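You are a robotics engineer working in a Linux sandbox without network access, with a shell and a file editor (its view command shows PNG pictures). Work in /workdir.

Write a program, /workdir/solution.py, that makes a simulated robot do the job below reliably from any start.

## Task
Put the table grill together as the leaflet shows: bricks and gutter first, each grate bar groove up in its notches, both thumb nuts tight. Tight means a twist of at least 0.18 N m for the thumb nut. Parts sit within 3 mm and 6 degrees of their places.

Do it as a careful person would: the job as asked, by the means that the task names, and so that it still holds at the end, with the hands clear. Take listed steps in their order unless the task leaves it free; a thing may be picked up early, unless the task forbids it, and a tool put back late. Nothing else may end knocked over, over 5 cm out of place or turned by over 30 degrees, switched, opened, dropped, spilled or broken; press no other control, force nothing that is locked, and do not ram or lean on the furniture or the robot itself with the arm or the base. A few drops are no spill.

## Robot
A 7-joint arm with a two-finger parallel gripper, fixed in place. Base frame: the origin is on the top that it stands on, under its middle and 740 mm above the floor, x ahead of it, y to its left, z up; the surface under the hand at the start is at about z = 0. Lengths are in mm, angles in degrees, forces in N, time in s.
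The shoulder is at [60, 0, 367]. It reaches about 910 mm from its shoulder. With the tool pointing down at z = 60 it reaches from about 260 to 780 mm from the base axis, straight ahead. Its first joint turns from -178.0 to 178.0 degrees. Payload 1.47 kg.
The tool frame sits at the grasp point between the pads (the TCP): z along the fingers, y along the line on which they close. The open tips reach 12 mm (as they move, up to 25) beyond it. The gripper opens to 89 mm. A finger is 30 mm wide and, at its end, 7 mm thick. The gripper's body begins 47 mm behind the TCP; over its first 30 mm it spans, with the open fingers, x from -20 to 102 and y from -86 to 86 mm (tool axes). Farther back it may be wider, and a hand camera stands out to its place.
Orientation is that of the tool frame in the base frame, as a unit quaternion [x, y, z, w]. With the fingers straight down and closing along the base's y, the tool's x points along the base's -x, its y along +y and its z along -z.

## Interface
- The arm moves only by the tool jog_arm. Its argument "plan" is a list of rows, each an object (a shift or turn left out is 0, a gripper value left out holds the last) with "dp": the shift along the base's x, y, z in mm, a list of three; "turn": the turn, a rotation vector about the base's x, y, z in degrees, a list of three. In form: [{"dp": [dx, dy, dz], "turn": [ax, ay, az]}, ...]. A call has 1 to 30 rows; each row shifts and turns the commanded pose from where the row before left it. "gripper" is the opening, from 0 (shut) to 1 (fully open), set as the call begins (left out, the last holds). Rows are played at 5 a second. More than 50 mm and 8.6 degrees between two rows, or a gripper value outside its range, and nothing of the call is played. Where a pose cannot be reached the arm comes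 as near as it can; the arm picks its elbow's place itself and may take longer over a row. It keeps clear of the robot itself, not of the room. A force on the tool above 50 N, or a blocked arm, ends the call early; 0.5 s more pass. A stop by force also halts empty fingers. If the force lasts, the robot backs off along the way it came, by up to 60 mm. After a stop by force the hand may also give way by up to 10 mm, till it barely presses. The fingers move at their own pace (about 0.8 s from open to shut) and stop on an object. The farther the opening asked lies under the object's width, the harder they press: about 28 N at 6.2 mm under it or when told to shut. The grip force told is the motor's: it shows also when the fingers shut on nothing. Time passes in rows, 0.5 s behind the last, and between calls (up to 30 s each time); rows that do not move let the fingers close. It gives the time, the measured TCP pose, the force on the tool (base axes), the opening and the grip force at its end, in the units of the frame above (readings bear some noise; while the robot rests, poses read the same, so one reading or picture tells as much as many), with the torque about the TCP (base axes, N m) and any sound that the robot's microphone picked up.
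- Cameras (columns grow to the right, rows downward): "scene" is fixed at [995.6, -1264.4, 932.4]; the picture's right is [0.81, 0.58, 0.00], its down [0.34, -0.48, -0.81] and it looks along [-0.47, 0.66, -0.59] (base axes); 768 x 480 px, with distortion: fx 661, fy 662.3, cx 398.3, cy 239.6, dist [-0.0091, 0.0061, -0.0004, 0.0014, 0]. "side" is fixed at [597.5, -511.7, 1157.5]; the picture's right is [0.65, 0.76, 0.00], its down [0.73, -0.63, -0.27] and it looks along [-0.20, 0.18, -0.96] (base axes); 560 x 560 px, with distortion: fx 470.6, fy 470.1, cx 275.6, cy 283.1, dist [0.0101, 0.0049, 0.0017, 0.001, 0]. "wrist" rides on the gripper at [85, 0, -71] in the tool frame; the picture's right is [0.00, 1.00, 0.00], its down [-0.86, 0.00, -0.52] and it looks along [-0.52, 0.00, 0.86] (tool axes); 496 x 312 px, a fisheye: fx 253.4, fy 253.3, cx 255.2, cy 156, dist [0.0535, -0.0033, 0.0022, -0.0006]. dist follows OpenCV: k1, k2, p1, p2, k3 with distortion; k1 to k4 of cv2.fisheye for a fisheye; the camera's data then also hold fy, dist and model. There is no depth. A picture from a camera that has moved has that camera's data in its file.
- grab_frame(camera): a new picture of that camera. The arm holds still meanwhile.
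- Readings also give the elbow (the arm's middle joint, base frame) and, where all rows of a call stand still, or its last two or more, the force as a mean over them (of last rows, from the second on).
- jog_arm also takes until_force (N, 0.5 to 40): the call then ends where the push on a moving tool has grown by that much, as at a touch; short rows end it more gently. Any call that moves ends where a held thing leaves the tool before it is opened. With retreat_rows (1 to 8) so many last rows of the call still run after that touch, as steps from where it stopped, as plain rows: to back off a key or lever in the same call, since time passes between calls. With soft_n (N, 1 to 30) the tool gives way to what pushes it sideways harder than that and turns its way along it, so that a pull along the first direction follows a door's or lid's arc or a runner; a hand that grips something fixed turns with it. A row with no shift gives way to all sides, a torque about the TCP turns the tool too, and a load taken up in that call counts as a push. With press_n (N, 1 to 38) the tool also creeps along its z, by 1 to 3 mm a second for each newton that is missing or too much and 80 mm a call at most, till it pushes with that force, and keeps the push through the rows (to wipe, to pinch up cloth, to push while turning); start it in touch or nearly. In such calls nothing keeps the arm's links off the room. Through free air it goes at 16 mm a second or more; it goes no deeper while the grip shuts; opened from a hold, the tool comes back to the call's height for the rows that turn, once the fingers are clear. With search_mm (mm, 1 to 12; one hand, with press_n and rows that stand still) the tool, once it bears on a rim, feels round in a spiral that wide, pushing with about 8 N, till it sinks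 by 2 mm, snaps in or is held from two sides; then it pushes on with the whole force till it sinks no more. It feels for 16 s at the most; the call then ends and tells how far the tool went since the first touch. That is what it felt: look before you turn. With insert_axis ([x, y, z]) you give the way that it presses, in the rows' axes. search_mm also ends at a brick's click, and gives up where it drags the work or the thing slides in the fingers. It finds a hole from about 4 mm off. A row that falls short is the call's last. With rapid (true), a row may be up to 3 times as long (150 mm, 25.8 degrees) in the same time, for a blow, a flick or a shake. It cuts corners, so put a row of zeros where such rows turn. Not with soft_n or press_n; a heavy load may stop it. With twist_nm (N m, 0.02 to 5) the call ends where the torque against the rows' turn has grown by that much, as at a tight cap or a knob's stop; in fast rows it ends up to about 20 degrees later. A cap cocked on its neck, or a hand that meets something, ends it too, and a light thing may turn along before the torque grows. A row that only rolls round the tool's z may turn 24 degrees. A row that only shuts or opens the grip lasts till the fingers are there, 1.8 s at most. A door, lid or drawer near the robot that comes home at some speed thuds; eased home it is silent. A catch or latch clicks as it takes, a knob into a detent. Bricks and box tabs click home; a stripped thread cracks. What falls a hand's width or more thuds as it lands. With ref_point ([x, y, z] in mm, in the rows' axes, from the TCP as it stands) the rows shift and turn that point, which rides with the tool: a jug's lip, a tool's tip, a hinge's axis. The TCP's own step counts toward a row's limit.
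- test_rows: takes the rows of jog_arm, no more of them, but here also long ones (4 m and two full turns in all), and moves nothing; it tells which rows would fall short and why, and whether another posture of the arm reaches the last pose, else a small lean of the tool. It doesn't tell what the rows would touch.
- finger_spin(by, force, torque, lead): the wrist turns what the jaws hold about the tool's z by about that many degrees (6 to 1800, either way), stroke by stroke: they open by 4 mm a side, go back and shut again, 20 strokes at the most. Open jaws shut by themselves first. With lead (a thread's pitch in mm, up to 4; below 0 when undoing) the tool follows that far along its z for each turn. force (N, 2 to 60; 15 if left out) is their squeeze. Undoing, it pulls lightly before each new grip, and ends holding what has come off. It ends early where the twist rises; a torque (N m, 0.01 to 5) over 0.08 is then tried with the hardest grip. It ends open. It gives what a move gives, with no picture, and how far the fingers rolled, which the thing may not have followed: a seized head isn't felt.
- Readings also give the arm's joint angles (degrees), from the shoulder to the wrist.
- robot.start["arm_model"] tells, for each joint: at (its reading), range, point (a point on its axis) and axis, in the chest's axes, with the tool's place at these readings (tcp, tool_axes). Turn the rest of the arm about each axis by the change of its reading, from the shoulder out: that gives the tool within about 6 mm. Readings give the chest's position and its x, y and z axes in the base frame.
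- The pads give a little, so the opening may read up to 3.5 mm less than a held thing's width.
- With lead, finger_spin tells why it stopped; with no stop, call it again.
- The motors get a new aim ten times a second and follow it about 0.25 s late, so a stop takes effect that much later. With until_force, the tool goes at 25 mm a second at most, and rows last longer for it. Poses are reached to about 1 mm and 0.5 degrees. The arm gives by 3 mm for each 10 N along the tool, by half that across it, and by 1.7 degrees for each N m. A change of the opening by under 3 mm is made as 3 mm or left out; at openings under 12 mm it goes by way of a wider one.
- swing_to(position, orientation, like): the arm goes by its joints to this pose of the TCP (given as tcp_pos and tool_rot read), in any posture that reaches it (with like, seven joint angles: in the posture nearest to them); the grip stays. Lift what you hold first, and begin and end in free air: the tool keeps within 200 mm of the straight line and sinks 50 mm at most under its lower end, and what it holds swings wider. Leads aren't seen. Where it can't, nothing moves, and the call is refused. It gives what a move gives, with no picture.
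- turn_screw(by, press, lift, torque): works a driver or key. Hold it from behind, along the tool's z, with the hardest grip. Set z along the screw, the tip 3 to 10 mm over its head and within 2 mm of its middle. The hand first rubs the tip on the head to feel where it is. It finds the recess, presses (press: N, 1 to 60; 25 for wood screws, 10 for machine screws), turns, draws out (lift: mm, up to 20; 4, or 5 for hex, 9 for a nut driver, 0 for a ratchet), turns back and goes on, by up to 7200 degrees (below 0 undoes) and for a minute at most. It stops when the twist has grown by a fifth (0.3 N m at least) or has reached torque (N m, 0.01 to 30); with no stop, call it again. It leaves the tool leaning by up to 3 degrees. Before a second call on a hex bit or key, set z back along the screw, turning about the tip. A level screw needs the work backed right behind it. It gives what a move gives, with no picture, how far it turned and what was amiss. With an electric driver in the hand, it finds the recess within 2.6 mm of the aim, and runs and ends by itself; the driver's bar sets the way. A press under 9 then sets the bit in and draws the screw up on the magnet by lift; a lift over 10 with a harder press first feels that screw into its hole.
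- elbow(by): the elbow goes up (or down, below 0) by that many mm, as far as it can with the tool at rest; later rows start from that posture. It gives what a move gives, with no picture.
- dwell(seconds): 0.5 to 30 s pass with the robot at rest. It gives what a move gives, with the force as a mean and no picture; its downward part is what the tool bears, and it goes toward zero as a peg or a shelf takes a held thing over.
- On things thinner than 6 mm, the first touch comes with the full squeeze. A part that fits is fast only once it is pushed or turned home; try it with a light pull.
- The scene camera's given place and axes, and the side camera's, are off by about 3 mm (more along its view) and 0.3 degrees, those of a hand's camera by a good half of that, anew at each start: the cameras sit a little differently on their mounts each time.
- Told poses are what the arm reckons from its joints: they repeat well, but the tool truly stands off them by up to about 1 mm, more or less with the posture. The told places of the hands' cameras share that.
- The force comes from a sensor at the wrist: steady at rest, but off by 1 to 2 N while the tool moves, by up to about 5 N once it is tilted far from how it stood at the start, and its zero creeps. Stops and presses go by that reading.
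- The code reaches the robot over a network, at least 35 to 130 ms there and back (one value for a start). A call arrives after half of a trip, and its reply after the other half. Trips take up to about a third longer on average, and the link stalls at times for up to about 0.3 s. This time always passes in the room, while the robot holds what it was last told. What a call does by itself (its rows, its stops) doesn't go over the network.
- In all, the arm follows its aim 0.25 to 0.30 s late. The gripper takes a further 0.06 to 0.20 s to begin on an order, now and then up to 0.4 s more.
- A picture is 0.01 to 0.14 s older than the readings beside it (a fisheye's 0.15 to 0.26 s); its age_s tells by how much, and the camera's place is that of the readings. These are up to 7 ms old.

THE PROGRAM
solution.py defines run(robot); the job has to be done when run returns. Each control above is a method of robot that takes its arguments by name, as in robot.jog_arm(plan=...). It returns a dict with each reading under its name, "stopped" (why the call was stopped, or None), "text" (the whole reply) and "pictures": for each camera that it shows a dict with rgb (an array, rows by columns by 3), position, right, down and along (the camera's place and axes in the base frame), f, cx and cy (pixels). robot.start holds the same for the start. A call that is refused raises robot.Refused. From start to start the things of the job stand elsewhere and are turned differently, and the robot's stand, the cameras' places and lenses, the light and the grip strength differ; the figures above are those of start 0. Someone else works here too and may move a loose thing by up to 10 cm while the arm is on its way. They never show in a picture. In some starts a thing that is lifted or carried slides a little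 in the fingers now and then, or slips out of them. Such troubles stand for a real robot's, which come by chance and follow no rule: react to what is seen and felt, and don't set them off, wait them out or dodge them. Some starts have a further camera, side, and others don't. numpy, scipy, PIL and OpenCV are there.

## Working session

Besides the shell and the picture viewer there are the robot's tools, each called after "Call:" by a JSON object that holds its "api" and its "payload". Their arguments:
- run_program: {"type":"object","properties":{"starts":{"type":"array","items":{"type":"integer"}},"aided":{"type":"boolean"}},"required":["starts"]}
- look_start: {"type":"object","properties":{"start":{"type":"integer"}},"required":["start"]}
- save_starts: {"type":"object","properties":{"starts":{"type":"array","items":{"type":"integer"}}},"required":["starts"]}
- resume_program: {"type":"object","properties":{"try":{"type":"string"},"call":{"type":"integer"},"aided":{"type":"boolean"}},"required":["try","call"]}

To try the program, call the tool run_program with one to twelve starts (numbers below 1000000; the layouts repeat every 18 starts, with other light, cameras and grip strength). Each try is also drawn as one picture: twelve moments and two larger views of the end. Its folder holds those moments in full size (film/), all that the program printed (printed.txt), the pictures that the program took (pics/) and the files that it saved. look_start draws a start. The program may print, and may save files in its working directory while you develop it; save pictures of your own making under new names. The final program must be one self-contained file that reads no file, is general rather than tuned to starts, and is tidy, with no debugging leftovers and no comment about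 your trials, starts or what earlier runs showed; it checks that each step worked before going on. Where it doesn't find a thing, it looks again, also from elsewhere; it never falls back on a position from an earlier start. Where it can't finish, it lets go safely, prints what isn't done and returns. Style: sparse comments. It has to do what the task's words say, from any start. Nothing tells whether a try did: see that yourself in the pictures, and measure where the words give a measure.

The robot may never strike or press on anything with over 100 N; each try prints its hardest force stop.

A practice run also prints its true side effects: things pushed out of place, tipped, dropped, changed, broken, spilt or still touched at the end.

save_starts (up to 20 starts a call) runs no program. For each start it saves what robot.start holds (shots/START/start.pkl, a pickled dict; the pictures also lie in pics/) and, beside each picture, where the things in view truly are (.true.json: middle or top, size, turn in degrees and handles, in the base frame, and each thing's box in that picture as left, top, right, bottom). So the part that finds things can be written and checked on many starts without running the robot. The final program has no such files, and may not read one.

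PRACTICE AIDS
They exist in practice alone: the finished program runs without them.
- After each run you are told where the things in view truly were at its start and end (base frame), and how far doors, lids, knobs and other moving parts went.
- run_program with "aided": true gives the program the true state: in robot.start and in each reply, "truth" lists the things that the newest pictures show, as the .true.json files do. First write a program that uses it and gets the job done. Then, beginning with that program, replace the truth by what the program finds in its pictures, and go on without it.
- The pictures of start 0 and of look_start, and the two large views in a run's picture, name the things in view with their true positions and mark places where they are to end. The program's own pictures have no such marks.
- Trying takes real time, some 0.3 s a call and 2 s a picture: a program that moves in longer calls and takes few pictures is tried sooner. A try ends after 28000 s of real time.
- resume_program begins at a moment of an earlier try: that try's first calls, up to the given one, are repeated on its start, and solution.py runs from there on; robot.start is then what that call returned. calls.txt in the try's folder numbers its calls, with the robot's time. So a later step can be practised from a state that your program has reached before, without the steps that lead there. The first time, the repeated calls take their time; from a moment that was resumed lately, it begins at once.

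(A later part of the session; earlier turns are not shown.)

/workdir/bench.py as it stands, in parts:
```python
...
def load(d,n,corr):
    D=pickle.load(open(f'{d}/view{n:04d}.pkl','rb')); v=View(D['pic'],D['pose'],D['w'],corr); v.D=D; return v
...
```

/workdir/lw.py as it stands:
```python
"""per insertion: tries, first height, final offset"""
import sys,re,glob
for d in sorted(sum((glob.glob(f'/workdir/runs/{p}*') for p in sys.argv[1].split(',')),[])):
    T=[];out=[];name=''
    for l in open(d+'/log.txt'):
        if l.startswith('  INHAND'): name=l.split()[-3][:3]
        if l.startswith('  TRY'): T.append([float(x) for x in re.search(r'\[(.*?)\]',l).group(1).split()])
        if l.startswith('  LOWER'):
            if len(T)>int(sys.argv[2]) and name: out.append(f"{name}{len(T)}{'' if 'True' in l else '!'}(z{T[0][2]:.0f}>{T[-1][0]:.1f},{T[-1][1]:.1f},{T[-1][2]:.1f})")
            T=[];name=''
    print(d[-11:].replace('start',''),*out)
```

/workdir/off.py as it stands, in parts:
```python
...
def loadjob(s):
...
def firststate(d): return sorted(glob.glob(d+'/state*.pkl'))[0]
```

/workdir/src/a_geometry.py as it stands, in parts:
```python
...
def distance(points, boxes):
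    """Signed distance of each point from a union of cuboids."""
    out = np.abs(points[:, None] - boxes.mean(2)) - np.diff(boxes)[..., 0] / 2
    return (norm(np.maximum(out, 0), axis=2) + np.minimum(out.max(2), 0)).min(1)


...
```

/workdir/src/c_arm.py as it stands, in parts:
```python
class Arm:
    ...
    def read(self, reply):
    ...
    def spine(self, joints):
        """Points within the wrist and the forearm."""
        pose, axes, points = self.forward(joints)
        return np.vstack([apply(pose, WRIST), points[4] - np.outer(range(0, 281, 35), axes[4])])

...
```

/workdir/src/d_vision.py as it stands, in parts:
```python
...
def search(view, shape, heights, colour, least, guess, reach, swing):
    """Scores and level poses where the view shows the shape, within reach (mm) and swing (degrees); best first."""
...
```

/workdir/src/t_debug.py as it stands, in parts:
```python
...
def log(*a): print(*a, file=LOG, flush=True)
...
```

```bash
cd /workdir; sed -n 960,1000p runs/055_start113/log.txt | cut -c1-260; python lw.py 050 8; python lw.py 048 8; python lw.py 046 8; python lw.py 045 8
```

```text
SIGHT thumb nut True [520, 523, 526] [ 473.1 -169.2    8. ] h -71 tilt 180 y_z 0.00 true None
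    #527 t=999.7 jog_arm 3 {'gripper': 0.13513513513513514} p=[425.4, -107.0, 204.2] w=12.0/0.0 F=[-0.3, 0.0, 0.6] M=[0.01, 0.0, -0.01] J=[-28 -14  13 162 -10  12  24] 
    #528 t=1001.3 swing_to 0 {} p=[339.9, -164.9, 200.9] w=12.0/0.0 F=[-0.4, -0.2, 0.5] M=[0.07, -0.02, -0.01] J=[-30 -25   0 171 -43  17  69] 
    #529 t=1002.3 jog_arm 2 {} p=[340.3, -164.8, 201.0] w=12.0/0.0 F=[-0.3, -0.2, 0.5] M=[0.06, -0.01, -0.01] J=[-30 -25   0 171 -43  17  69] 
  LOOK 530 aim error [-0.04  0.07  0.62  0.04  0.08  0.07]
    #531 t=1004.1 swing_to 0 {} p=[550.8, -76.7, 208.7] w=12.0/0.2 F=[-0.1, -0.1, 0.6] M=[0.05, 0.0, -0.01] J=[-37  12  32 128 -33  37  80] 
    #532 t=1005.0 jog_arm 2 {} p=[550.4, -77.5, 208.9] w=12.0/0.1 F=[-0.2, -0.1, 0.5] M=[0.06, -0.01, 0.0] J=[-37  12  32 128 -33  37  80] 
  LOOK 533 aim error [-0.23 -0.16  0.34 -0.17 -0.18  0.23]
    #534 t=1006.4 swing_to 0 {} p=[445.3, -120.5, 204.5] w=12.0/0.2 F=[-0.5, -0.1, 0.4] M=[0.04, -0.03, 0.0] J=[-21  -7   6 152 -34  25  75] 
    #535 t=1007.3 jog_arm 2 {} p=[445.5, -120.5, 204.5] w=12.0/0.0 F=[-0.4, -0.1, 0.4] M=[0.04, -0.02, -0.01] J=[-21  -7   6 151 -34  25  75] 
  LOOK 536 aim error [ 0.09  0.47  0.29  0.02  0.02 -0.13]
  nutspot 1.56 [ 473. -170.    8.]
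  nutspot 1.56 [ 473. -170.    8.]
  nutspot 1.56 [ 473. -170.    8.]
  nutspot 1.56 [ 473. -170.    9.]
  nutsnap 0.76 [ 473.5 -170.     3.6] h -28 tilt 3 y_z 0.00
  nutsnap 0.79 [ 473.6 -170.1    7.9] h -15 tilt 179 y_z 0.00
  nutsnap 0.77 [ 473.7 -170.2    3.5] h 20 tilt 1 y_z 0.00
  nutsnap 0.79 [ 473.7 -170.2    8. ] h 119 tilt 178 y_z 0.00
SIGHT thumb nut True [530, 533, 536] [ 473.4 -170.1    8. ] h -15 tilt 180 y_z 0.00 true None
SETTLED False False
  plan thumb nut None
  plan thumb nut grip 0 take psi -105 give psi -125
    #537 t=1016.8 jog_arm 3 {'gripper': 0.46734234234234234} p=[445.5, -120.5, 204.5] w=42.1/0.1 F=[-0.3, 0.0, 0.4] M=[0.02, -0.01, -0.01] J=[-21  -7   6 151 -34  25  75] 
    #538 t=1018.5 swing_to 0 {} p=[478.1, -153.4, 182.7] w=42.1/0.1 F=[0.3, 0.0, 0.5] M=[0.12, 0.05, -0.04] J=[ -5  16  -1 125 -41  58 124] 
    #539 t=1024.9 jog_arm 29 {'until_force': 8} p=[484.5, -128.0, 43.6] w=42.1/0.1 F=[0.3, -0.2, 0.4] M=[0.18, 0.03, -0.09] J=[ 12  49  -6 111 -56  66 158]  the forearm leant on something, up to 7 N=
    #540 t=1025.8 jog_arm 2 {} p=[484.3, -128.0, 43.4] w=42.1/0.1 F=[0.2, -0.3, 0.5] M=[0.19, 0.03, -0.1] J=[ 12  49  -6 111 -56  66 158]  the forearm leant on something, up to 5 N=
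  LOOK 541 aim error [-0.15  0.43  1.31 -0.11 -0.24 -0.23]
  refine thumb nut share 0.48 change [ 0.  0.  0. -0.  0. -0.] at [ 473.42 -170.1    16.  ] -104.82
    #542 t=1026.7 jog_arm 1 {'until_force': 5} p=[484.3, -128.0, 43.4] w=42.1/0.0 F=[0.2, -0.2, 0.5] M=[0.19, 0.02, -0.08] J=[ 12  49  -6 111 -56  66 158]  the forearm leant on something, up to 5 N=
    #543 t=1029.6 jog_arm 11 {'until_force': 5} p=[476.5, -153.2, 27.6] w=42.1/0.0 F=[0.4, -0.1, 0.5] M=[0.18, 0.05, -0.11] J=[ 10  50  -7 112 -59  63 159]  the forearm leant on something, up to 8 N=
    #544 t=1031.2 jog_arm 3 {'gripper': 0.0} p=[476.5, -153.0, 27.7] w=26.0/27.6 F=[0.1, 0.0, 0.9] M=[0.18, 0.06, -0.1] J=[ 10  50  -7 112 -59  63 159] 
    #545 t=1033.3 jog_arm 8 {'until_force': 9} p=[477.2, -152.6, 67.1] w=26.0/27.7 F=[0.0, -0.1, -0.2] M=[0.17, 0.02, -0.08] J=[ 11  44  -8 116 -58  64 156] 
    #546 t=1038.7 jog_arm 24 {'until_force': 9} p=[476.9, -152.4, 182.7] w=26.0/28.4 F=[0.2, -0.1, -0.3] M=[0.1, 0.06, -0.05] J=[ -2  16  -4 125 -40  58 124] 
    #547 t=1039.5 jog_arm 1 {} p=[477.1, -152.5, 182.6] w=26.0/27.8 F=[0.1, -0.1, -0.3] M=[0.11, 0.05, -0.05] J=[ -2  16  -4 125 -41  58 124] 
  HELD True
    #548 t=1041.8 swing_to 0 {} p=[524.7, -231.5, 185.5] w=25.5/27.5 F=[-0.2, -0.2, -0.3] M=[-0.05, -0.02, 0.02] J=[-37  22   1 115  40  51  60] 
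    #549 t=1043.5 jog_arm 5 {} p=[523.6, -231.2, 65.0] w=25.5/27.6 F=[-0.3, 0.1, -0.5] M=[-0.06, -0.01, 0.01] 
    #550 t=1045.3 jog_arm 6 {'until_force': 2} p=[523.5, -231.5, 52.1] w=25.5/28.1 F=[-0.3, 0.0, -0.4] M=[-0.08, -0.02, 0.02] 
    #551 t=1051.7 jog_arm 30 {'until_force': 1.5} p=[524.0, -231.4, 31.0] w=25.5/27.6 F=[-0.3, 0.1, 0.6] M=[-0.08, -0.04, 0.02] stopped in row 29: the force on the tool changed by as much as was ask
  TRY uvz [0.01 0.07 0.71] rot [-0.24 -0.1   0.09] F [0.07 0.31 0.6 ] M [-0.05  0.08  0.02]
50_100 bar53!(z3>-0.0,0.1,8.8)
50_101
050_90
050_91
050_92 nut9(z17>-1.9,-0.4,6.8)
050_93 shi147!(z35>5.1,0.5,20.3)
050_94
050_95
050_96 bar53!(z4>-0.3,1.6,9.4)
050_97
050_98 rai12(z24>0.0,0.7,2.1)
050_99
048_80 bar12(z3>-1.1,0.8,2.5) shi53(z7>0.1,0.1,8.1)
048_81 rai12(z23>0.7,1.1,4.8)
048_82
048_83 rai20(z22>0.7,0.3,0.2) nut11(z17>0.8,-0.8,6.7)
048_84
048_85
048_86 shi19(z35>2.3,-0.8,0.8)
048_87 shi10(z35>1.6,-0.8,1.0)
048_88
048_89
046_70 bar53(z3>1.5,-0.1,3.2) bar10(z9>-0.2,-2.0,2.5) shi10(z37>1.2,-0.2,2.7)
046_71 bar53(z3>-0.2,-0.4,3.2) bar53(z3>0.1,0.6,2.7)
046_72 shi153!(z35>8.8,-0.2,17.5)
046_73
046_74 gut25(z12>0.6,1.5,-0.1)
046_75
046_76 gut14(z10>1.4,-0.6,4.7) rai68!(z21>-0.7,-0.4,31.9) bar14(z4>0.4,1.4,2.3) bar53!(z6>0.1,1.1,9.4) bar59(z9>1.2,-1.1,2.6) bar12(z6>1.0,-1.1,0.2)
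046_77 bar53(z4>0.4,0.6,3.0)
046_78 rai11(z22>0.9,0.8,3.6) rai23(z22>0.9,-0.1,4.8) nut19(z17>1.5,-0.3,6.6) nut9(z17>-1.2,0.4,6.5)
046_79 gut38(z10>3.3,0.7,-2.2) bar53(z4>-0.2,0.6,3.2)
045_60
045_61 rai14(z24>-0.1,-1.1,1.8) bar65(z9>0.4,-1.4,4.2) bar53!(z4>0.3,-0.1,9.0)
045_62 shi26(z34>3.8,-0.2,3.2)
045_63
045_64
045_65
045_66
045_67
045_68 gut77!(z22>1.3,0.7,18.7) gut9(z13>0.9,-0.0,2.5) rai60!(z20>-0.4,0.8,23.0) bar9(z3>-0.1,0.9,2.4) bar53(z3>0.6,0.3,2.8) nut10(z15>0.7,1.4,5.6)
045_69 nut9(z16>0.6,-0.9,6.7)
```

View /workdir/runs/055_start113/film.png

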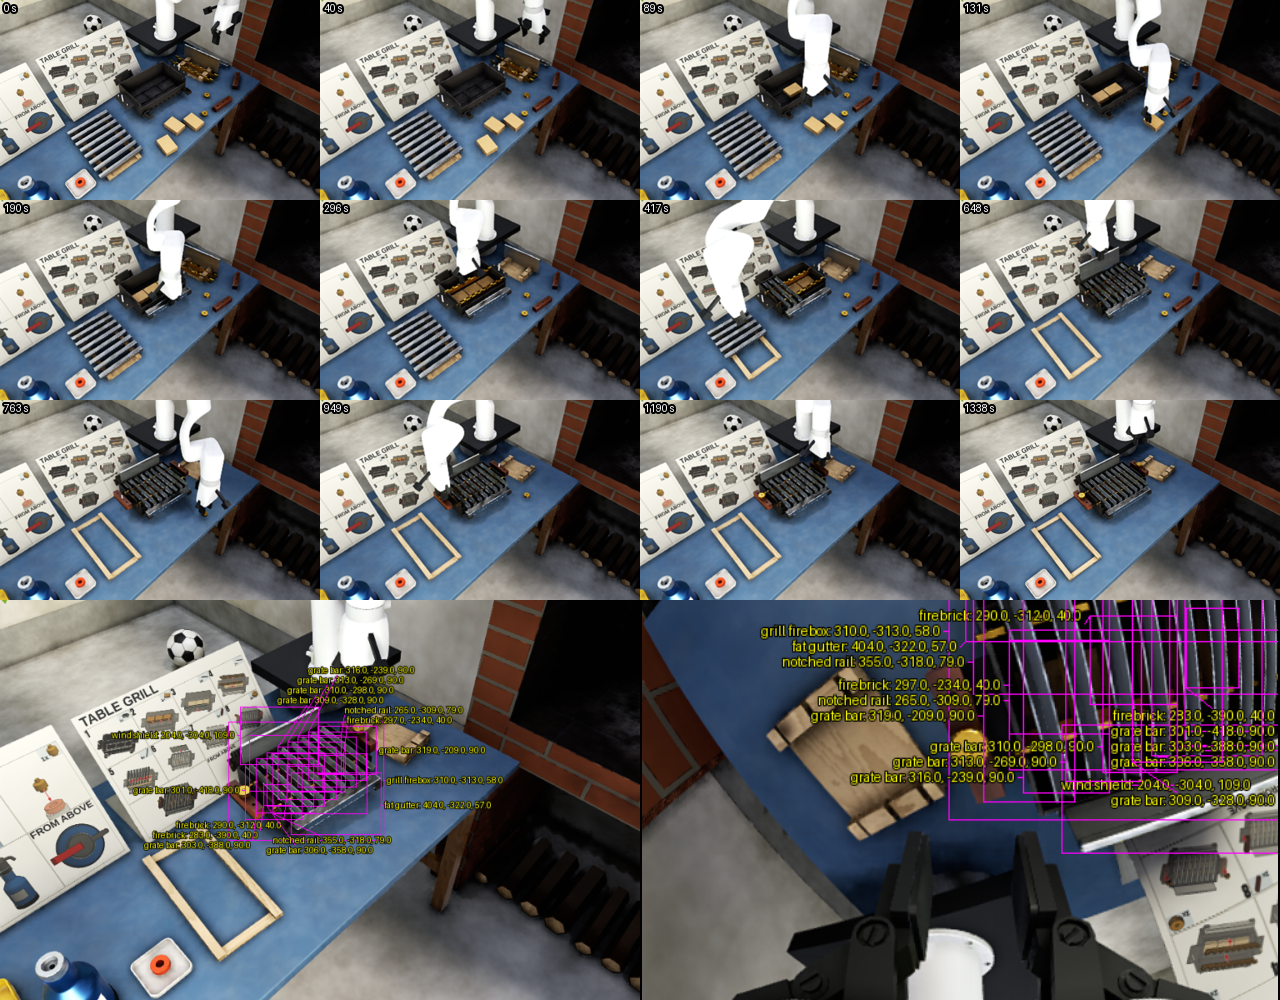

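```bash
cd /workdir; grep -h "leant" runs/0[2-5]*/log.txt | wc -l; for f in runs/0[2-5]*/log.txt; do grep -H "leant" $f | head -2 | sed 's/F=.*J=/J=/; s/{.*}//' | cut -c1-230; done; ls shots | head -30; cat lw.py; cat off.py | head -40
```

```text
41
runs/020_start2/log.txt:    #366 t=542.9 swing_to 0  p=[444.4, 55.9, 188.1] w=38.0/0.0 F=[0.2, 0.4, -0.1] M=[-0.04, 0.03, -0.01] the arm was blocked; the commanded pose is no the wrist leant on something, up to 18 N= stops so far=
runs/024_start26/log.txt:    #431 t=701.3 jog_arm 10  p=[501.4, 73.3, 37.8] w=38.0/0.0 F=[-0.3, 0.1, 0.1] M=[-0.02, -0.04, 0.01]  the forearm leant on something, up to 20 N=
runs/024_start26/log.txt:    #432 t=703.0 jog_arm 3  p=[501.6, 73.0, 37.5] w=23.9/28.2 F=[-0.9, 0.7, 2.8] M=[0.17, 0.06, 0.04]  the forearm leant on something, up to 19 N=
runs/030_start29/log.txt:    #535 t=910.4 swing_to 0  p=[461.6, -76.5, 236.2] w=12.0/0.1 F=[-0.6, -1.0, -0.5] M=[0.07, -0.05, -0.01] the arm was blocked; the commanded pose is now the measured one the wrist leant on something, up 
runs/030_start31/log.txt:    #493 t=804.5 jog_arm 10  p=[495.7, 72.7, 35.0] w=38.1/0.2 F=[0.1, 0.6, -0.9] M=[-0.09, 0.03, 0.0]  the forearm leant on something, up to 12 N=
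runs/030_start31/log.txt:    #494 t=806.1 jog_arm 3  p=[495.4, 71.9, 35.2] w=24.1/26.2 F=[-0.3, 1.7, 3.9] M=[0.19, 0.09, -0.02]  the forearm leant on something, up to 10 N=
runs/034_start44/log.txt:    #1023 t=1894.5 swing_to 0  p=[322.7, 112.8, 192.8] w=12.0/0.1 J=[-43 -27  62 152  35  60 156] the arm was blocked; the commanded pose is now the measured one the wrist leant on something, up to 26 N= s
runs/034_start44/log.txt:    #1025 t=1895.6 jog_arm 4  p=[303.3, 110.0, 197.7] w=12.0/0.1 F=[-0.2, 0.1, -0.3] M=[-0.01, -0.14, 0.0] stopped in row 3: the arm was blocked (hand on something outside); the the wrist leant on somethin
runs/034_start46/log.txt:    #1681 t=3197.6 jog_arm 22  p=[343.8, 76.2, 101.7] w=47.9/0.0 F=[-1.2, 0.2, 0.0] M=[0.01, -0.15, 0.05] stopped in row 21: the arm was blocked; the commanded pose is now the  the wrist leant on something
runs/041_start1/log.txt:    #457 t=823.7 jog_arm 29  p=[518.8, -140.9, 63.2] w=41.6/0.0 F=[-0.1, 0.1, 0.0] M=[0.01, 0.0, 0.01] stopped in row 28: the arm was blocked (forearm on something outside); the forearm leant on something, 
runs/041_start1/log.txt:    #531 t=951.1 jog_arm 29  p=[529.9, -136.0, 72.4] w=42.0/0.0 F=[0.5, 0.3, 0.1] M=[0.0, 0.05, -0.04] stopped in row 26: the arm was blocked (forearm on something outside); the forearm leant on something, 
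runs/041_start2/log.txt:    #243 t=397.5 jog_arm 28  p=[435.4, -116.5, 51.1] w=42.1/0.0 F=[0.3, -0.2, 0.0] M=[0.0, 0.02, -0.04]  the forearm leant on something, up to 28 N=
runs/041_start2/log.txt:    #244 t=398.5 jog_arm 2  p=[435.3, -116.6, 51.0] w=42.1/0.0 F=[0.0, -0.4, -0.1] M=[0.01, 0.0, -0.04]  the forearm leant on something, up to 24 N=
runs/042_start11/log.txt:    #106 t=192.5 jog_arm 27  p=[378.4, 35.1, 104.8] w=41.6/0.1 F=[-0.4, 0.0, -0.3] M=[-0.01, -0.05, 0.05] stopped in row 20: the arm was blocked (forearm on something outside); the forearm leant on somethi
runs/042_start11/log.txt:    #107 t=193.7 jog_arm 3  p=[378.1, 35.1, 104.9] w=41.6/0.0 F=[-0.1, 0.1, -0.4] M=[-0.01, -0.01, 0.06]  the forearm leant on something, up to 5 N= hardest press of base, trunk or arm so far=52 N stops so
runs/042_start12/log.txt:    #123 t=213.0 jog_arm 17  p=[346.9, 35.8, 36.5] w=2.9/24.9 F=[-0.3, -0.7, 0.1] M=[0.08, -0.1, -0.03]  the forearm leant on something, up to 20 N=
runs/042_start12/log.txt:    #124 t=214.6 jog_arm 3  p=[346.8, 35.3, 36.6] w=12.8/0.1 F=[-0.2, -0.7, 0.1] M=[0.07, -0.03, -0.03]  the forearm leant on something, up to 21 N=
runs/055_start113/log.txt:    #539 t=1024.9 jog_arm 29  p=[484.5, -128.0, 43.6] w=42.1/0.1 J=[ 12  49  -6 111 -56  66 158]  the forearm leant on something, up to 7 N=
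runs/055_start113/log.txt:    #540 t=1025.8 jog_arm 2  p=[484.3, -128.0, 43.4] w=42.1/0.1 J=[ 12  49  -6 111 -56  66 158]  the forearm leant on something, up to 5 N=
0
1
10
11
12
13
14
15
16
17
2
3
4
5
6
7
8
9
"""per insertion: tries, first height, final offset"""
import sys,re,glob
for d in sorted(sum((glob.glob(f'/workdir/runs/{p}*') for p in sys.argv[1].split(',')),[])):
    T=[];out=[];name=''
    for l in open(d+'/log.txt'):
        if l.startswith('  INHAND'): name=l.split()[-3][:3]
        if l.startswith('  TRY'): T.append([float(x) for x in re.search(r'\[(.*?)\]',l).group(1).split()])
        if l.startswith('  LOWER'):
            if len(T)>int(sys.argv[2]) and name: out.append(f"{name}{len(T)}{'' if 'True' in l else '!'}(z{T[0][2]:.0f}>{T[-1][0]:.1f},{T[-1][1]:.1f},{T[-1][2]:.1f})")
            T=[];name=''
    print(d[-11:].replace('start',''),*out)
exec(open('/workdir/dev.py').read().split("if __name__")[0])
def loadjob(s):
    if isinstance(s,str): s=pickle.load(open(s,'rb'))
    job=Job.__new__(Job);arm=job.arm=Arm.__new__(Arm);arm.model,arm.chest=s['model'],s['chest'];arm.aim=arm.pose=s['aim'];arm.barred=[];arm.keep_out=None;arm.joints=arm.posture(s['aim']);job.misses=[]
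    job.correction, job.box, job.area = s['correction'], s['box'], s['area']
    job.parts = [Part(LEAFLET_ORDER[k], p, None if q is None else min(LEAFLET_ORDER[k].seats, key=lambda x: norm(x - q))) for k, p, q in s['parts']]
    if s.get('newracks'): job.racks=[(BAR_RACK if k else RAIL_RACK,p) for k,p in s['racks']]
    else:
        R=[r if isinstance(r,tuple) else (False,r) for r in s['racks']]
        if not any(k for k,_ in R): R+=[(True,p.pose) for p in job.loose(BAR)]
        R=R[:11];job.racks=[]
        for shape,k in ((RAIL_RACK,False),(BAR_RACK,True)):
            P=[p for a,p in R if a==k]
            if P: job.racks.append((shape,frame(*np.mean(P,0)[:2,3],0,heading(P[0]))))
    arm.keep_out=FIREPLACE+job.box[:3,3:]
    return job
def firststate(d): return sorted(glob.glob(d+'/state*.pkl'))[0]
```

```bash
cd /workdir; cat > lean.py <<'E'
exec(open('/workdir/off.py').read())
import re
rows=[]
for d in sorted(glob.glob('runs/0[45]*')):
    if not glob.glob(d+'/state*.pkl'): continue
    job=loadjob(firststate(d)); arm=job.arm
    for l in open(d+'/log.txt'):
        m=re.search(r'J=\[(.*?)\]',l)
        if not m or not l.startswith('    #'): continue
        J=np.array(m.group(1).split(),float); S=arm.spine(J); D=distance(S,arm.keep_out); D=np.ravel(D) if D.ndim==1 else D.min(-1)
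        if D.min()<85: rows.append((D.min(),int(D.argmin()),d[5:],l.split()[0],'leant' in l and re.search(r'(\w+) leant',l).group(1),(S[D.argmin()]-job.box[:3,3]).round(),D.round(),J))
print(len(rows))
for r in rows:
    if r[4]: print(r[2:], '%.0f'%r[0])
print()
seen=set()
for r in sorted(rows,key=lambda r:r[6][1:].min()):
    if not r[4] and r[2] not in seen and len(seen)<22: seen.add(r[2]); print(r[2:4], r[5], r[6],r[7])
E
python lean.py | cut -c1-220
```

```text
666
('055_start113', '#539', 'forearm', array([115., 370., 488.]), array([ 76., 122., 121., 120., 119.,  92.,  62.,  35.,  26.,  25.]), array([ 12.,  49.,  -6., 111., -56.,  66., 158.])) 25
('055_start113', '#540', 'forearm', array([115., 370., 488.]), array([ 76., 122., 121., 120., 119.,  92.,  62.,  35.,  26.,  25.]), array([ 12.,  49.,  -6., 111., -56.,  66., 158.])) 25
('055_start113', '#542', 'forearm', array([115., 370., 488.]), array([ 76., 122., 121., 120., 119.,  92.,  62.,  35.,  26.,  25.]), array([ 12.,  49.,  -6., 111., -56.,  66., 158.])) 25
('055_start113', '#543', 'forearm', array([119., 356., 480.]), array([ 98., 145., 143., 141., 139., 108.,  78.,  53.,  41.,  39.]), array([ 10.,  50.,  -7., 112., -59.,  63., 159.])) 39

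('055_start113', '#544') [119. 356. 480.] [ 98. 145. 143. 141. 139. 108.  78.  53.  41.  39.] [ 10.  50.  -7. 112. -59.  63. 159.]
('050_start93', '#100') [ 74. 390. 453.] [85. 95. 95. 95. 74. 49. 41. 42. 57. 85.] [  8.  22.   0. 157.   1.   1.   6.]
('055_start111', '#100') [ 74. 389. 453.] [83. 96. 96. 96. 74. 49. 41. 42. 57. 85.] [  8.  22.   0. 157.  -2.   0.   8.]
('042_start11', '#166') [123. 352. 471.] [ 90.  45.  43.  45.  66.  96. 123. 120. 118. 115.] [-48.  -4.  45. 144.  35.  46.  65.]
('046_start75', '#100') [ 73. 389. 453.] [86. 96. 96. 96. 75. 50. 43. 43. 58. 85.] [  8.  22.   0. 157.   0.   1.   7.]
('048_start83', '#95') [104. 355. 430.] [ 92.  44.  48.  62.  84. 113. 117. 114. 112. 109.] [-25.  -9.  23. 153.  44.  45. -32.]
('050_start101', '#113') [104. 356. 425.] [ 92.  45.  48.  61.  81. 109. 117. 114. 112. 109.] [-27.  -8.  25. 153.  44.  46. -32.]
('045_start65', '#111') [108. 352. 432.] [ 97.  46.  49.  61.  83. 112. 117. 114. 111. 107.] [-31.  -9.  28. 152.  45.  46. -33.]
('048_start84', '#117') [ 68. 388. 452.] [87. 96. 96. 97. 76. 53. 47. 50. 64. 90.] [  5.  24.   0. 152.  -2.   4.   8.]
('046_start73', '#453') [ 84. 349. 447.] [ 82. 117. 103.  75.  56.  55.  65.  80. 105. 134.] [ -8.  23.  16. 141. -21.  17. 110.]
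('046_start74', '#586') [110. 342. 433.] [ 75.  66.  55.  61.  72.  93. 121. 152. 162. 165.] [-32.   3.  39. 147.  22.  31.  79.]
('048_start87', '#108') [ 82. 352. 431.] [ 89.  56.  68.  84. 107. 127. 126. 124. 123. 121.] [-16. -12.  17. 156.  40.  42. -32.]
('055_start103', '#482') [122. 339. 443.] [ 91. 125. 108.  81.  62.  56.  62.  73.  96. 124.] [-10.  27.  17. 134. -22.  21. 108.]
('055_start109', '#586') [ 85. 348. 442.] [ 81. 118. 109.  81.  60.  56.  65.  78. 101. 130.] [ -8.  24.  16. 141. -23.  16. 110.]
('048_start85', '#448') [127. 338. 440.] [ 92. 125. 110.  84.  64.  57.  63.  72.  94. 121.] [-10.  28.  17. 133. -22.  21. 109.]
('050_start98', '#449') [118. 338. 457.] [ 89.  58.  57.  61.  77. 102. 132. 155. 156. 157.] [-47.   0.  51. 144.  30.  39.  73.]
('055_start105', '#220') [ 80. 352. 430.] [ 88.  57.  69.  85. 107. 127. 125. 123. 122. 120.] [-17. -12.  18. 156.  40.  43. -32.]
('055_start110', '#563') [108. 339. 454.] [ 97. 132. 134. 106.  78.  59.  57.  61.  75. 100.] [  0.  27.   8. 143. -20.  10. 118.]
('045_start69', '#108') [ 80. 352. 430.] [ 87.  58.  70.  86. 108. 127. 126. 124. 123. 121.] [-16. -12.  17. 156.  39.  43. -32.]
('045_start66', '#114') [-180.  426.  644.] [105. 124. 117. 109. 100.  92.  84.  76.  68.  59.] [-27. -32.  24. 169.  44.  53. -37.]
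('048_start80', '#95') [ 77. 354. 427.] [ 89.  59.  72.  90. 112. 136. 138. 139. 140. 141.] [ -7. -11.  15. 156.  49.  42. -32.]
('050_start92', '#448') [109. 336. 460.] [ 90.  60.  59.  66.  83. 109. 140. 153. 154. 155.] [-36.  -3.  41. 146.  31.  39.  72.]
```

```bash
cd /workdir; cat > shb.py <<'E'
import glob,re,json,numpy as np
np.set_printoptions(precision=1,suppress=True,linewidth=200)
def truth(s,name):
    for f in glob.glob(f'shots/{s%18}/pics/*.true.json'):
        T=json.load(open(f)); T=T if isinstance(T,list) else T.get('things',T)
        for t in T:
            if name in t['name']: return t
for d in sorted(glob.glob('runs/04[568]*')+glob.glob('runs/05[05]*')):
    s=int(d.split('start')[1]); L=open(d+'/log.txt').read().split('\n')
    i=next((i for i,l in enumerate(L) if l.startswith('  INHAND wind')),None)
    if i is None: continue
    pl=[l for l in L[:i] if l.startswith('  plan wind')][-1]
    est=[l for l in L[:i] if l.startswith('  refine box') and '  6.  ]' in l][-3:]
    th=[l for l in L[:i] if l.startswith('  refine wind')][-1]
    p=np.array(re.search(r'at \[(.*?)\]',th).group(1).split(),float); ch=np.array(re.search(r'change \[(.*?)\]',th).group(1).split(),float)
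    t=truth(s,'shield'); tb=truth(s,'firebox')
    b=[l for l in L[i:i+4] if l.startswith('  refine box')][0]; bp=np.array(re.search(r'at \[(.*?)\]',b).group(1).split(),float); bh=float(b.split()[-1])
    a=np.radians(tb['yaw']); R=np.array([[np.cos(a),np.sin(a)],[-np.sin(a),np.cos(a)]])
    T=[]
    for l in L[i:]:
        if l.startswith('  TRY'): T.append([float(x) for x in re.search(r'\[(.*?)\]',l).group(1).split()])
        if l.startswith('  LOWER'): break
    T=np.array(T)
    print(d[5:].replace('start',''),pl.split('grip')[1][:34],'err',p[:2]-ch[:2]*np.sign(np.cos(np.radians(float(th.split()[-1]))))-t['centre'][:2],'box',R@(bp[:2]-tb['centre'][:2])-(0,20.9),'%.1f'%((bh-tb['yaw']+90)%180-90),len(T),T[0,2:],T[-1] if len(T) else '')
E
python shb.py
```

```text
045_60  0 take psi -1 give psi -92 err [-0.4 -2.3] box [-1.2 -0.5] 0.6 1 [-0.] [ 0.2 -0.3 -0. ]
045_62  0 take psi 1 give psi -93 err [-1.8 -0.6] box [0.5 0.4] 0.0 26 [34.1] [ 3.8 -0.2  3.2]
045_63  0 take psi 3 give psi -90 err [ 0.3 -0.1] box [ 0.4 -0.5] 0.7 1 [3.6] [-0.2  0.5  3.6]
045_65  2 take psi 6 give psi -93 err [-0.9 -0. ] box [0.4 0.4] -0.1 1 [0.8] [-0.5  0.1  0.8]
045_66  0 take psi -6 give psi -79 err [-1.1  0.1] box [-0.2 -0.2] -0.3 1 [0.3] [-0.2 -0.2  0.3]
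045_67  0 take psi -9 give psi -91 err [-1.5 -0.6] box [1.9 0.4] -0.4 4 [30.1] [-0.5 -0.7  0.2]
045_68  0 take psi -4 give psi -92 err [ 4.9 -1.1] box [-1.8 -0.1] 0.5 1 [0.8] [0.3 0.  0.8]
045_69  0 take psi 3 give psi -91 err [-0.8  0.1] box [-0.4 -1. ] -0.3 5 [35.2] [ 0.7 -0.4  0.3]
046_70  0 take psi -1 give psi -95 err [-0.8 -0. ] box [-1.  -1.6] 0.1 10 [37.4] [ 1.2 -0.2  2.7]
046_71  0 take psi 2 give psi -85 err [-0.6 -1. ] box [ 0.1 -1.3] 0.1 2 [34.2] [0.1 0.  0.2]
046_72  0 take psi -4 give psi -95 err [-2.5  0.5] box [ 0.7 -0.3] -0.4 153 [34.7] [ 8.8 -0.2 17.5]
046_73  0 take psi -12 give psi -88 err [-1.   0.3] box [-0.1 -0.7] -0.1 5 [34.5] [0.9 0.5 0.1]
046_74  0 take psi 6 give psi -96 err [ 0.2 -0.2] box [-0.4 -1. ] -0.6 1 [0.] [ 0.1 -0.3  0. ]
046_75  0 take psi -1 give psi -94 err [0.1 0. ] box [ 0.1 -1.3] 0.2 1 [0.2] [-0.3  0.2  0.2]
046_76  0 take psi 3 give psi -85 err [-0.4 -0.6] box [-1.  -1.4] -0.2 5 [35.] [0.8 0.1 0.4]
046_77  0 take psi 6 give psi -95 err [-0.5 -0. ] box [-0.5 -0.6] -0.2 1 [0.2] [ 0.4 -0.1  0.2]
046_78  0 take psi -1 give psi -92 err [-0.5 -1.2] box [-0.8 -0.3] 0.3 5 [34.2] [ 1.2 -0.   0.7]
048_80  0 take psi 1 give psi -93 err [-1.2 -0.2] box [ 0.5 -0.5] -0.2 53 [7.2] [0.1 0.1 8.1]
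048_81  0 take psi 2 give psi -90 err [-0.1  0. ] box [-0.7 -0.5] 0.6 5 [33.6] [ 1.4 -0.1  0.9]
048_82  0 take psi -5 give psi -91 err [-1.2  0.3] box [ 0.3 -0.4] 0.1 2 [28.] [-0.1 -0.2  0.1]
048_83  2 take psi 6 give psi -93 err [-1.6 -0.3] box [0.6 0.7] -0.3 5 [34.4] [1.2 0.3 0.1]
048_84  0 take psi -6 give psi -79 err [-0.7  0.5] box [-0.9 -0.5] -0.1 1 [0.] [-0.1 -0.1  0. ]
048_85  0 take psi -9 give psi -91 err [ 0.9 -0.3] box [-0.3 -1.5] -0.5 1 [0.6] [ 0.  -0.1  0.6]
048_86  2 take psi -3 give psi -91 err [-3.1  0.1] box [1.6 1.3] 0.8 19 [34.6] [ 2.3 -0.8  0.8]
048_87  0 take psi 3 give psi -91 err [-1.1 -0.4] box [-0.6  0.8] -0.5 10 [34.7] [ 1.6 -0.8  1. ]
048_88  0 take psi -1 give psi -94 err [-0.4  0.2] box [ 0.5 -0.8] 0.7 3 [33.6] [0.2 0.2 0.1]
048_89  0 take psi 2 give psi -85 err [-1.  -2.6] box [-0.1 -0.6] 0.2 1 [0.3] [ 0.2 -0.4  0.3]
050_100  0 take psi -5 give psi -91 err [-0.6  0.7] box [-0.2 -1.5] 0.2 1 [0.5] [-0.1  0.1  0.5]
050_101  2 take psi 6 give psi -93 err [-0.3 -0.2] box [ 0.2 -0.4] -0.1 5 [34.7] [0.8 0.2 0.3]
050_90  0 take psi -4 give psi -95 err [-0.3  0. ] box [ 0.1 -0.2] -0.2 1 [0.7] [0.1 0.  0.7]
050_92  0 take psi 6 give psi -96 err [-1.6 -0.2] box [ 0.9 -0. ] -0.8 5 [33.7] [0.9 0.8 0.4]
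050_93  0 take psi -2 give psi -94 err [-0.1 -0.8] box [-2.4 -0.4] -0.3 147 [35.2] [ 5.1  0.5 20.3]
050_94  0 take psi 3 give psi -85 err [-1.   0.1] box [-0.9 -0.6] -0.4 1 [0.9] [ 0.3 -0.4  0.9]
050_96  0 take psi -0 give psi -92 err [-1.2 -0.6] box [-0.5 -0.6] 0.4 2 [6.1] [-0.1 -0.   4.7]
050_97  0 take psi 4 give psi -89 err [-0.5  0.3] box [-0.5 -0.2] -0.6 3 [27.8] [-0.2 -0.1 -0.2]
050_98  0 take psi 1 give psi -93 err [-0.9 -0.5] box [-0.6 -0.5] -0.0 1 [0.6] [-0.2 -0.1  0.6]
050_99  0 take psi 3 give psi -90 err [-0.5  0.1] box [-0.4 -0.1] 0.5 1 [-0.2] [ 0.6  0.  -0.2]
055_102  0 take psi -7 give psi -80 err [-0.7 -0.1] box [-0.4 -0.1] -0.6 1 [0.] [ 0. -0.  0.]
055_103  0 take psi -9 give psi -91 err [ 0.7 -0.4] box [-0.7 -3.1] -0.3 3 [34.2] [-0.2  0.4  0.7]
055_104  2 take psi -3 give psi -92 err [-0.5 -0.4] box [-0.7 -0.7] 0.6 5 [34.1] [ 0.9 -0.   0.8]
055_105  0 take psi 3 give psi -91 err [-1.3 -0.1] box [-0.7 -0.7] -0.3 48 [34.8] [ 4.3 -0.6  5.1]
055_106  0 take psi -1 give psi -95 err [0.  0.8] box [-0.  -1.9] 0.2 1 [0.8] [-0.2  0.1  0.8]
055_107  0 take psi 2 give psi -85 err [-2.  -0.3] box [ 1.1 -1.1] 0.3 5 [39.9] [0.1 0.5 5.9]
055_108  0 take psi -4 give psi -96 err [-0.4 -0.6] box [-1.8 -0. ] -0.7 157 [34.5] [ 7.6  1.6 29.2]
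055_109  0 take psi -12 give psi -88 err [-1.9  0.8] box [1.7 0.5] 0.2 18 [34.4] [ 2.2 -0.6  1.5]
055_110  0 take psi 6 give psi -95 err [-0.3 -0.3] box [ 0.3 -0.7] -0.4 1 [0.2] [-0.  -0.1  0.2]
055_111  0 take psi -1 give psi -94 err [-1.3 -0.2] box [ 0.2 -0.1] 0.1 5 [34.] [ 1.  -0.3  0.5]
055_112  0 take psi 4 give psi -85 err [-0.4  0.1] box [-0.3 -1.6] -0.1 1 [0.6] [-0.1 -0.4  0.6]
055_113  0 take psi 6 give psi -95 err [-0.7 -0.5] box [-1.2 -0.2] -0.1 5 [34.5] [1.  0.2 0.5]
```

```bash
cd /workdir; python lw.py 045,046,048,050,055 1 > /tmp/lw.txt; for k in fir gut rai bar han nut; do echo "== $k $(grep -o "$k[0-9]*!\?([^)]*)" /tmp/lw.txt | wc -l)"; grep -o "$k[0-9]*!\?([^)]*)" /tmp/lw.txt | sed "s/$k//" | grep -v "^[23](" | tr '\n' ' '; echo; done; cat src/d_vision.py | sed -n '/^def refine/,$p'
```

```text
== fir 19
5(z6>-1.4,0.1,-0.9) 5(z6>0.6,0.1,-0.8) 5(z6>0.6,0.2,-1.5) 5(z6>0.9,0.3,-0.9) 5(z5>0.5,-0.1,-0.8) 5(z7>-0.9,0.4,-0.5) 5(z6>0.9,0.4,-1.1) 5(z7>0.8,-0.1,-0.1) 5(z6>0.8,-0.2,-0.7) 
== gut 24
77!(z22>1.3,0.7,18.7) 9(z13>0.9,-0.0,2.5) 25(z12>0.6,1.5,-0.1) 4(z12>-0.9,0.4,-0.3) 14(z10>1.4,-0.6,4.7) 38(z10>3.3,0.7,-2.2) 6(z12>-1.6,-0.0,-0.1) 7(z12>0.7,-0.9,4.0) 7(z11>-0.6,0.2,0.8) 7(z12>0.3,-1.0,-0.1) 5(z12>-0.8,-0.8,0.1) 4(z11>0.4,0.1,-0.0) 5(z12>0.7,0.6,-0.3) 4(z12>0.5,0.1,-0.2) 4(z12>-0.9,-0.4,0.1) 4(z12>0.1,-0.5,0.9) 34(z12>-2.1,-1.2,1.9) 4(z11>-0.9,-0.8,-0.2) 
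== rai 57
8(z22>0.2,0.7,1.8) 14(z24>-0.1,-1.1,1.8) 60!(z20>-0.4,0.8,23.0) 6(z20>0.2,1.0,-0.5) 5(z21>-0.1,1.2,1.7) 6(z21>0.8,0.7,0.6) 6(z23>0.2,0.5,0.7) 5(z21>0.2,-0.8,-0.2) 5(z21>-0.5,1.7,-0.8) 5(z21>0.1,0.8,-0.5) 68!(z21>-0.7,-0.4,31.9) 5(z21>0.1,1.5,-0.9) 11(z22>0.9,0.8,3.6) 23(z22>0.9,-0.1,4.8) 12(z23>0.7,1.1,4.8) 7(z22>-0.0,1.2,0.2) 20(z22>0.7,0.3,0.2) 4(z23>-0.9,-0.4,5.1) 4(z12>0.1,-0.4,5.8) 4(z22>-0.3,0.2,0.7) 5(z22>0.1,-0.1,3.7) 6(z23>0.0,1.1,1.3) 4(z24>0.2,0.2,1.4) 4(z23>-0.5,0.8,0.9) 12(z24>0.0,0.7,2.1) 11(z20>0.7,1.2,-0.4) 5(z21>-0.2,1.3,-0.5) 12(z22>-0.1,0.9,0.6) 10(z21>0.5,1.4,-0.5) 8(z21>-0.3,0.4,0.5) 5(z21>-0.2,0.7,-0.7) 
== bar 84
65(z9>0.4,-1.4,4.2) 53!(z4>0.3,-0.1,9.0) 9(z3>-0.1,0.9,2.4) 53(z3>0.6,0.3,2.8) 4(z7>0.4,-1.2,0.1) 53(z3>1.5,-0.1,3.2) 7(z7>0.4,0.4,2.0) 10(z9>-0.2,-2.0,2.5) 53(z3>-0.2,-0.4,3.2) 4(z7>0.6,-0.9,0.3) 53(z3>0.1,0.6,2.7) 14(z4>0.4,1.4,2.3) 53!(z6>0.1,1.1,9.4) 59(z9>1.2,-1.1,2.6) 12(z6>1.0,-1.1,0.2) 53(z4>0.4,0.6,3.0) 7(z6>0.2,0.3,0.2) 4(z6>0.5,-0.9,-0.1) 53(z4>-0.2,0.6,3.2) 7(z3>-0.4,-0.5,2.4) 12(z3>-1.1,0.8,2.5) 4(z7>0.1,-0.8,0.5) 53!(z3>-0.0,0.1,8.8) 5(z5>-0.1,-0.9,2.2) 53!(z4>-0.3,1.6,9.4) 4(z6>0.0,-0.9,-0.0) 53(z3>0.4,0.9,4.6) 53(z3>0.1,0.5,2.4) 4(z6>0.1,-0.1,0.3) 6(z3>0.4,1.2,2.3) 
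== han 14
4(z32>0.3,-0.3,0.2) 6(z39>-0.6,-1.6,0.4) 7(z40>-1.0,-0.4,0.6) 5(z39>-0.0,-1.2,0.4) 20(z40>-0.7,-2.1,-0.1) 
== nut 48
4(z16>-0.8,-0.8,6.8) 5(z15>0.3,0.7,6.3) 10(z15>0.7,1.4,5.6) 4(z16>-1.0,-0.2,6.8) 9(z16>0.6,-0.9,6.7) 4(z16>-0.9,-0.5,6.9) 6(z16>-0.9,0.8,6.5) 6(z16>-1.4,0.6,6.4) 6(z16>-1.1,0.6,6.7) 19(z17>1.5,-0.3,6.6) 9(z17>-1.2,0.4,6.5) 11(z17>0.8,-0.8,6.7) 4(z16>-0.6,-0.0,6.8) 5(z17>0.5,-0.9,6.6) 9(z17>-1.9,-0.4,6.8) 4(z16>-0.4,-0.0,6.5) 4(z16>-0.8,-0.6,6.5) 6(z16>-1.2,0.3,6.6) 6(z17>-1.1,0.3,6.8) 4(z15>-0.8,-0.0,6.6) 6(z16>0.6,0.8,7.2) 11(z16>-1.7,-1.1,6.1) 4(z16>-1.0,-0.1,6.8) 7(z15>0.4,0.3,6.4) 5(z15>-0.5,0.0,8.3) 6(z16>-0.9,0.6,6.3) 
def refine(views, shape, pose, spread, things=(), axes=np.eye(4), credit=0):
    """Fits a shape's pose to the edges in the views.

    `spread` tells how far it may shift and turn along `axes`, which are given in the shape's own frame.
    Returns the pose and the share of its edges that the picture shows: of the long ones or the ends, whichever is less.
    """
    change, prior = np.zeros(6), np.diag(1 / (np.array(spread) + 1e-4) ** 2)
    for reach in (3, 2.5, 2, 1.5, 1.2, 1.2):
        moved = pose @ axes @ from_vector(change)
        traces = Traces.joined(view.traces(shape, moved @ inv(axes), things, reach) for view in views)
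        if not traces:
            return pose, credit / (credit + 1)
        jacobian, (offset, weight) = traces.jacobian(moved), traces.nearest(reach)
        step = np.zeros(6)
        for _ in range(3):
            trust = weight / (1 + ((offset - jacobian @ step) / (0.4 * reach)) ** 2)
            weighted = jacobian.T * trust
            step = np.linalg.solve(weighted @ jacobian + prior, weighted @ offset - prior @ change)
        change += step
    matched = (weight > 0.2) & (np.abs(offset - jacobian @ step) < 1)
    telling = np.abs(traces.jacobian(moved @ inv(axes))[:, :2])
    share = min((matched @ telling + credit) / (telling.sum(0) + credit + 1))
    return pose @ axes @ from_vector(change) @ inv(axes), share


def slide(view, shape, pose, things, reach=60):
    """The pose, shifted along its length to where the view shows the shape's long top edges begin and end."""
    half, side, top = shape.edges[:, :3].max(0)
    ridges = np.vstack([line((-half - reach, y, top), (half + reach, y, top), 1) for y in (-side, side)])
    traces = view.traces(shape.showing(ridges), pose, things, 1)
    if not traces:
        return pose
    x, strength = apply(inv(pose), traces.points)[:, 0], np.minimum(norm(traces.slope, axis=2).max(1) / 22, 1)
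    shifts = np.arange(-reach, reach + 1)
    covered = np.abs(x - shifts[:, None]) < half
    usual = np.median(strength[covered[reach]]) if covered[reach].any() else 1
    return pose @ frame(shifts[np.argmax(covered @ (strength - usual / 2) - np.abs(shifts) / 100)])


def fit(view, kind, pose, things):
    """The pose of a part that lies about here, and the share of its edges that the view shows."""
    shape, shiny = kind.shape, kind.colour is silvery
    if shiny:
        shape = shape.showing(shape.edges[shape.edges[:, 2] > 8])  # the sides mirror the table
    pose, share = refine([view], shape, pose, (4, 4, 0, 0, 0, 0 if kind is NUT else 3), things)
    if shiny:
        pose, share = refine([view], shape, slide(view, shape, pose, things), (1.5, 1, 0, 0, 0, 1), things)
    return pose, share


def calibrate(views, shape, pose):
    """Fits the correction of the camera's mount along with the pose of a shape that lies on the table."""
    spread = np.r_[10, 10, 0.3, 0.05, 0.05, 5, 2.5, 2.5, 2.5, 0.2, 0.2, 0.2]
    change, prior = np.zeros(12), np.diag(1 / spread ** 2)
    for reach in (5, 4, 3, 3, 2.5, 2, 1.5, 1.2, 1.2, 1.2):
        moved, rows = pose @ from_vector(change[:6]), []
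        for view in views:
            view.camera = view.told @ from_vector(change[6:])
            traces = view.traces(shape, moved, (), reach)
            if traces:
                rows.append(np.c_[traces.jacobian(moved), -traces.jacobian(view.camera), *traces.nearest(reach)])
        jacobian, offset, weight = np.split(np.vstack(rows), (12, 13), axis=1)
        weighted = jacobian * weight / (1 + (offset / (0.4 * reach)) ** 2)
        change += np.linalg.solve(weighted.T @ jacobian + prior, weighted.T @ offset[:, 0] - prior @ change)
    return from_vector(change[6:]), pose @ from_vector(change[:6])


CELL = 2.0


def features(image, seen, colour):
    """Two layers of edge direction and one of the colour's match."""
    image = cv2.GaussianBlur(image, None, 1)
    dx, dy = (cv2.Sobel(image, -1, *order) / 8 for order in ((1, 0), (0, 1)))
    cos, sin, energy = (dy * dy - dx * dx).sum(2), -2 * (dx * dy).sum(2), (dx * dx + dy * dy).sum(2)
    layers = np.dstack([cos / (energy + 30), sin / (energy + 30), colour(*cv2.split(image + 1))])
    layers *= cv2.erode(seen, np.ones((7, 7)))[..., None]
    return cv2.GaussianBlur(layers.astype(np.float32), None, 1)


def plan_view(view, centre, height, cells, colour):
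    """The picture's features as a map of a level plane."""
    steps = np.arange(-2 * cells[0], 2 * cells[0] + 1) * CELL / 2, np.arange(-2 * cells[1], 2 * cells[1] + 1) * CELL / 2
    x, y = np.meshgrid(*steps)
    pixels = view.project(np.dstack([x + centre[0], y + centre[1], np.full_like(x, height)]))
    return features(view.sample(view.image, pixels), view.sample(view.clear, pixels), colour)[::2, ::2]


def stencil(shape, height, yaw, cells, tinted):
    """What plan_view shows of a shape's edges at one height, and of its top."""
    def mark(points, layer, values):
        spots = (apply(frame(yaw=yaw), points)[:, :2] / CELL + cells).round().astype(int)
        np.add.at(layers[..., layer], (spots[:, 1], spots[:, 0]), values)

    layers = np.zeros((2 * cells[1] + 1, 2 * cells[0] + 1, 3), np.float32)
    edges = shape.edges[(np.abs(shape.edges[:, 2] - height) < 3) & (shape.edges[:, 5] == 0)]
    twice = 2 * (np.arctan2(edges[:, 4], edges[:, 3]) + np.radians(yaw))
    lengthwise = np.abs(edges[:, 3]) > 0.7
    weights = np.where(lengthwise, lengthwise.sum(), (~lengthwise).sum()) ** -0.6
    mark(edges[:, :3], 0, np.cos(twice) * weights / weights.sum())
    mark(edges[:, :3], 1, np.sin(twice) * weights / weights.sum())
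    if tinted:
        inside, around = shape.cover
        mark(inside, 2, 1 / len(inside))
        mark(around, 2, -1 / len(around))
    return layers


def search(view, shape, heights, colour, least, guess, reach, swing):
    """Scores and level poses where the view shows the shape, within reach (mm) and swing (degrees); best first."""
    radius = norm(np.abs(shape.bounds[0, :2]).max(1))
    turns = int(swing * np.radians(radius) / (1.5 * CELL) + 0.5)
    yaws = heading(guess) + (np.linspace(-swing, swing, 2 * turns + 1) if turns else np.zeros(1))
    corners = np.vstack([apply(frame(yaw=yaw), shape.corners) for yaw in yaws])
    cells = (corners.max(0)[:2] / CELL).astype(int) + 8
    margin = (np.broadcast_to(reach, 2) / CELL).astype(int)
    scores = 0
    for index, height in enumerate(heights):
        plan = plan_view(view, guess[:2, 3], guess[2, 3] + height, cells + margin, colour)
        scores += np.array([cv2.matchTemplate(plan, stencil(shape, height, yaw, cells, index == 0), cv2.TM_CCORR)
                            for yaw in yaws]) / len(heights)
    best, found = scores.max(0), []
    x, y = np.meshgrid(*(np.arange(-count, count + 1) * CELL for count in margin))
    spots = np.dstack([x, y, 0 * x]) + guess[:3, 3]
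    while len(found) < 12 and best.max() > least:
        row, column = np.unravel_index(best.argmax(), best.shape)
        pose = frame(*spots[row, column], yaws[scores[:, row, column].argmax()])
        found.append((best.max(), pose))
        best[(np.abs(apply(inv(pose), spots)[..., :2]) < np.diff(shape.bounds[0, :2]).T - 1).all(2)] = -1
    return found
```

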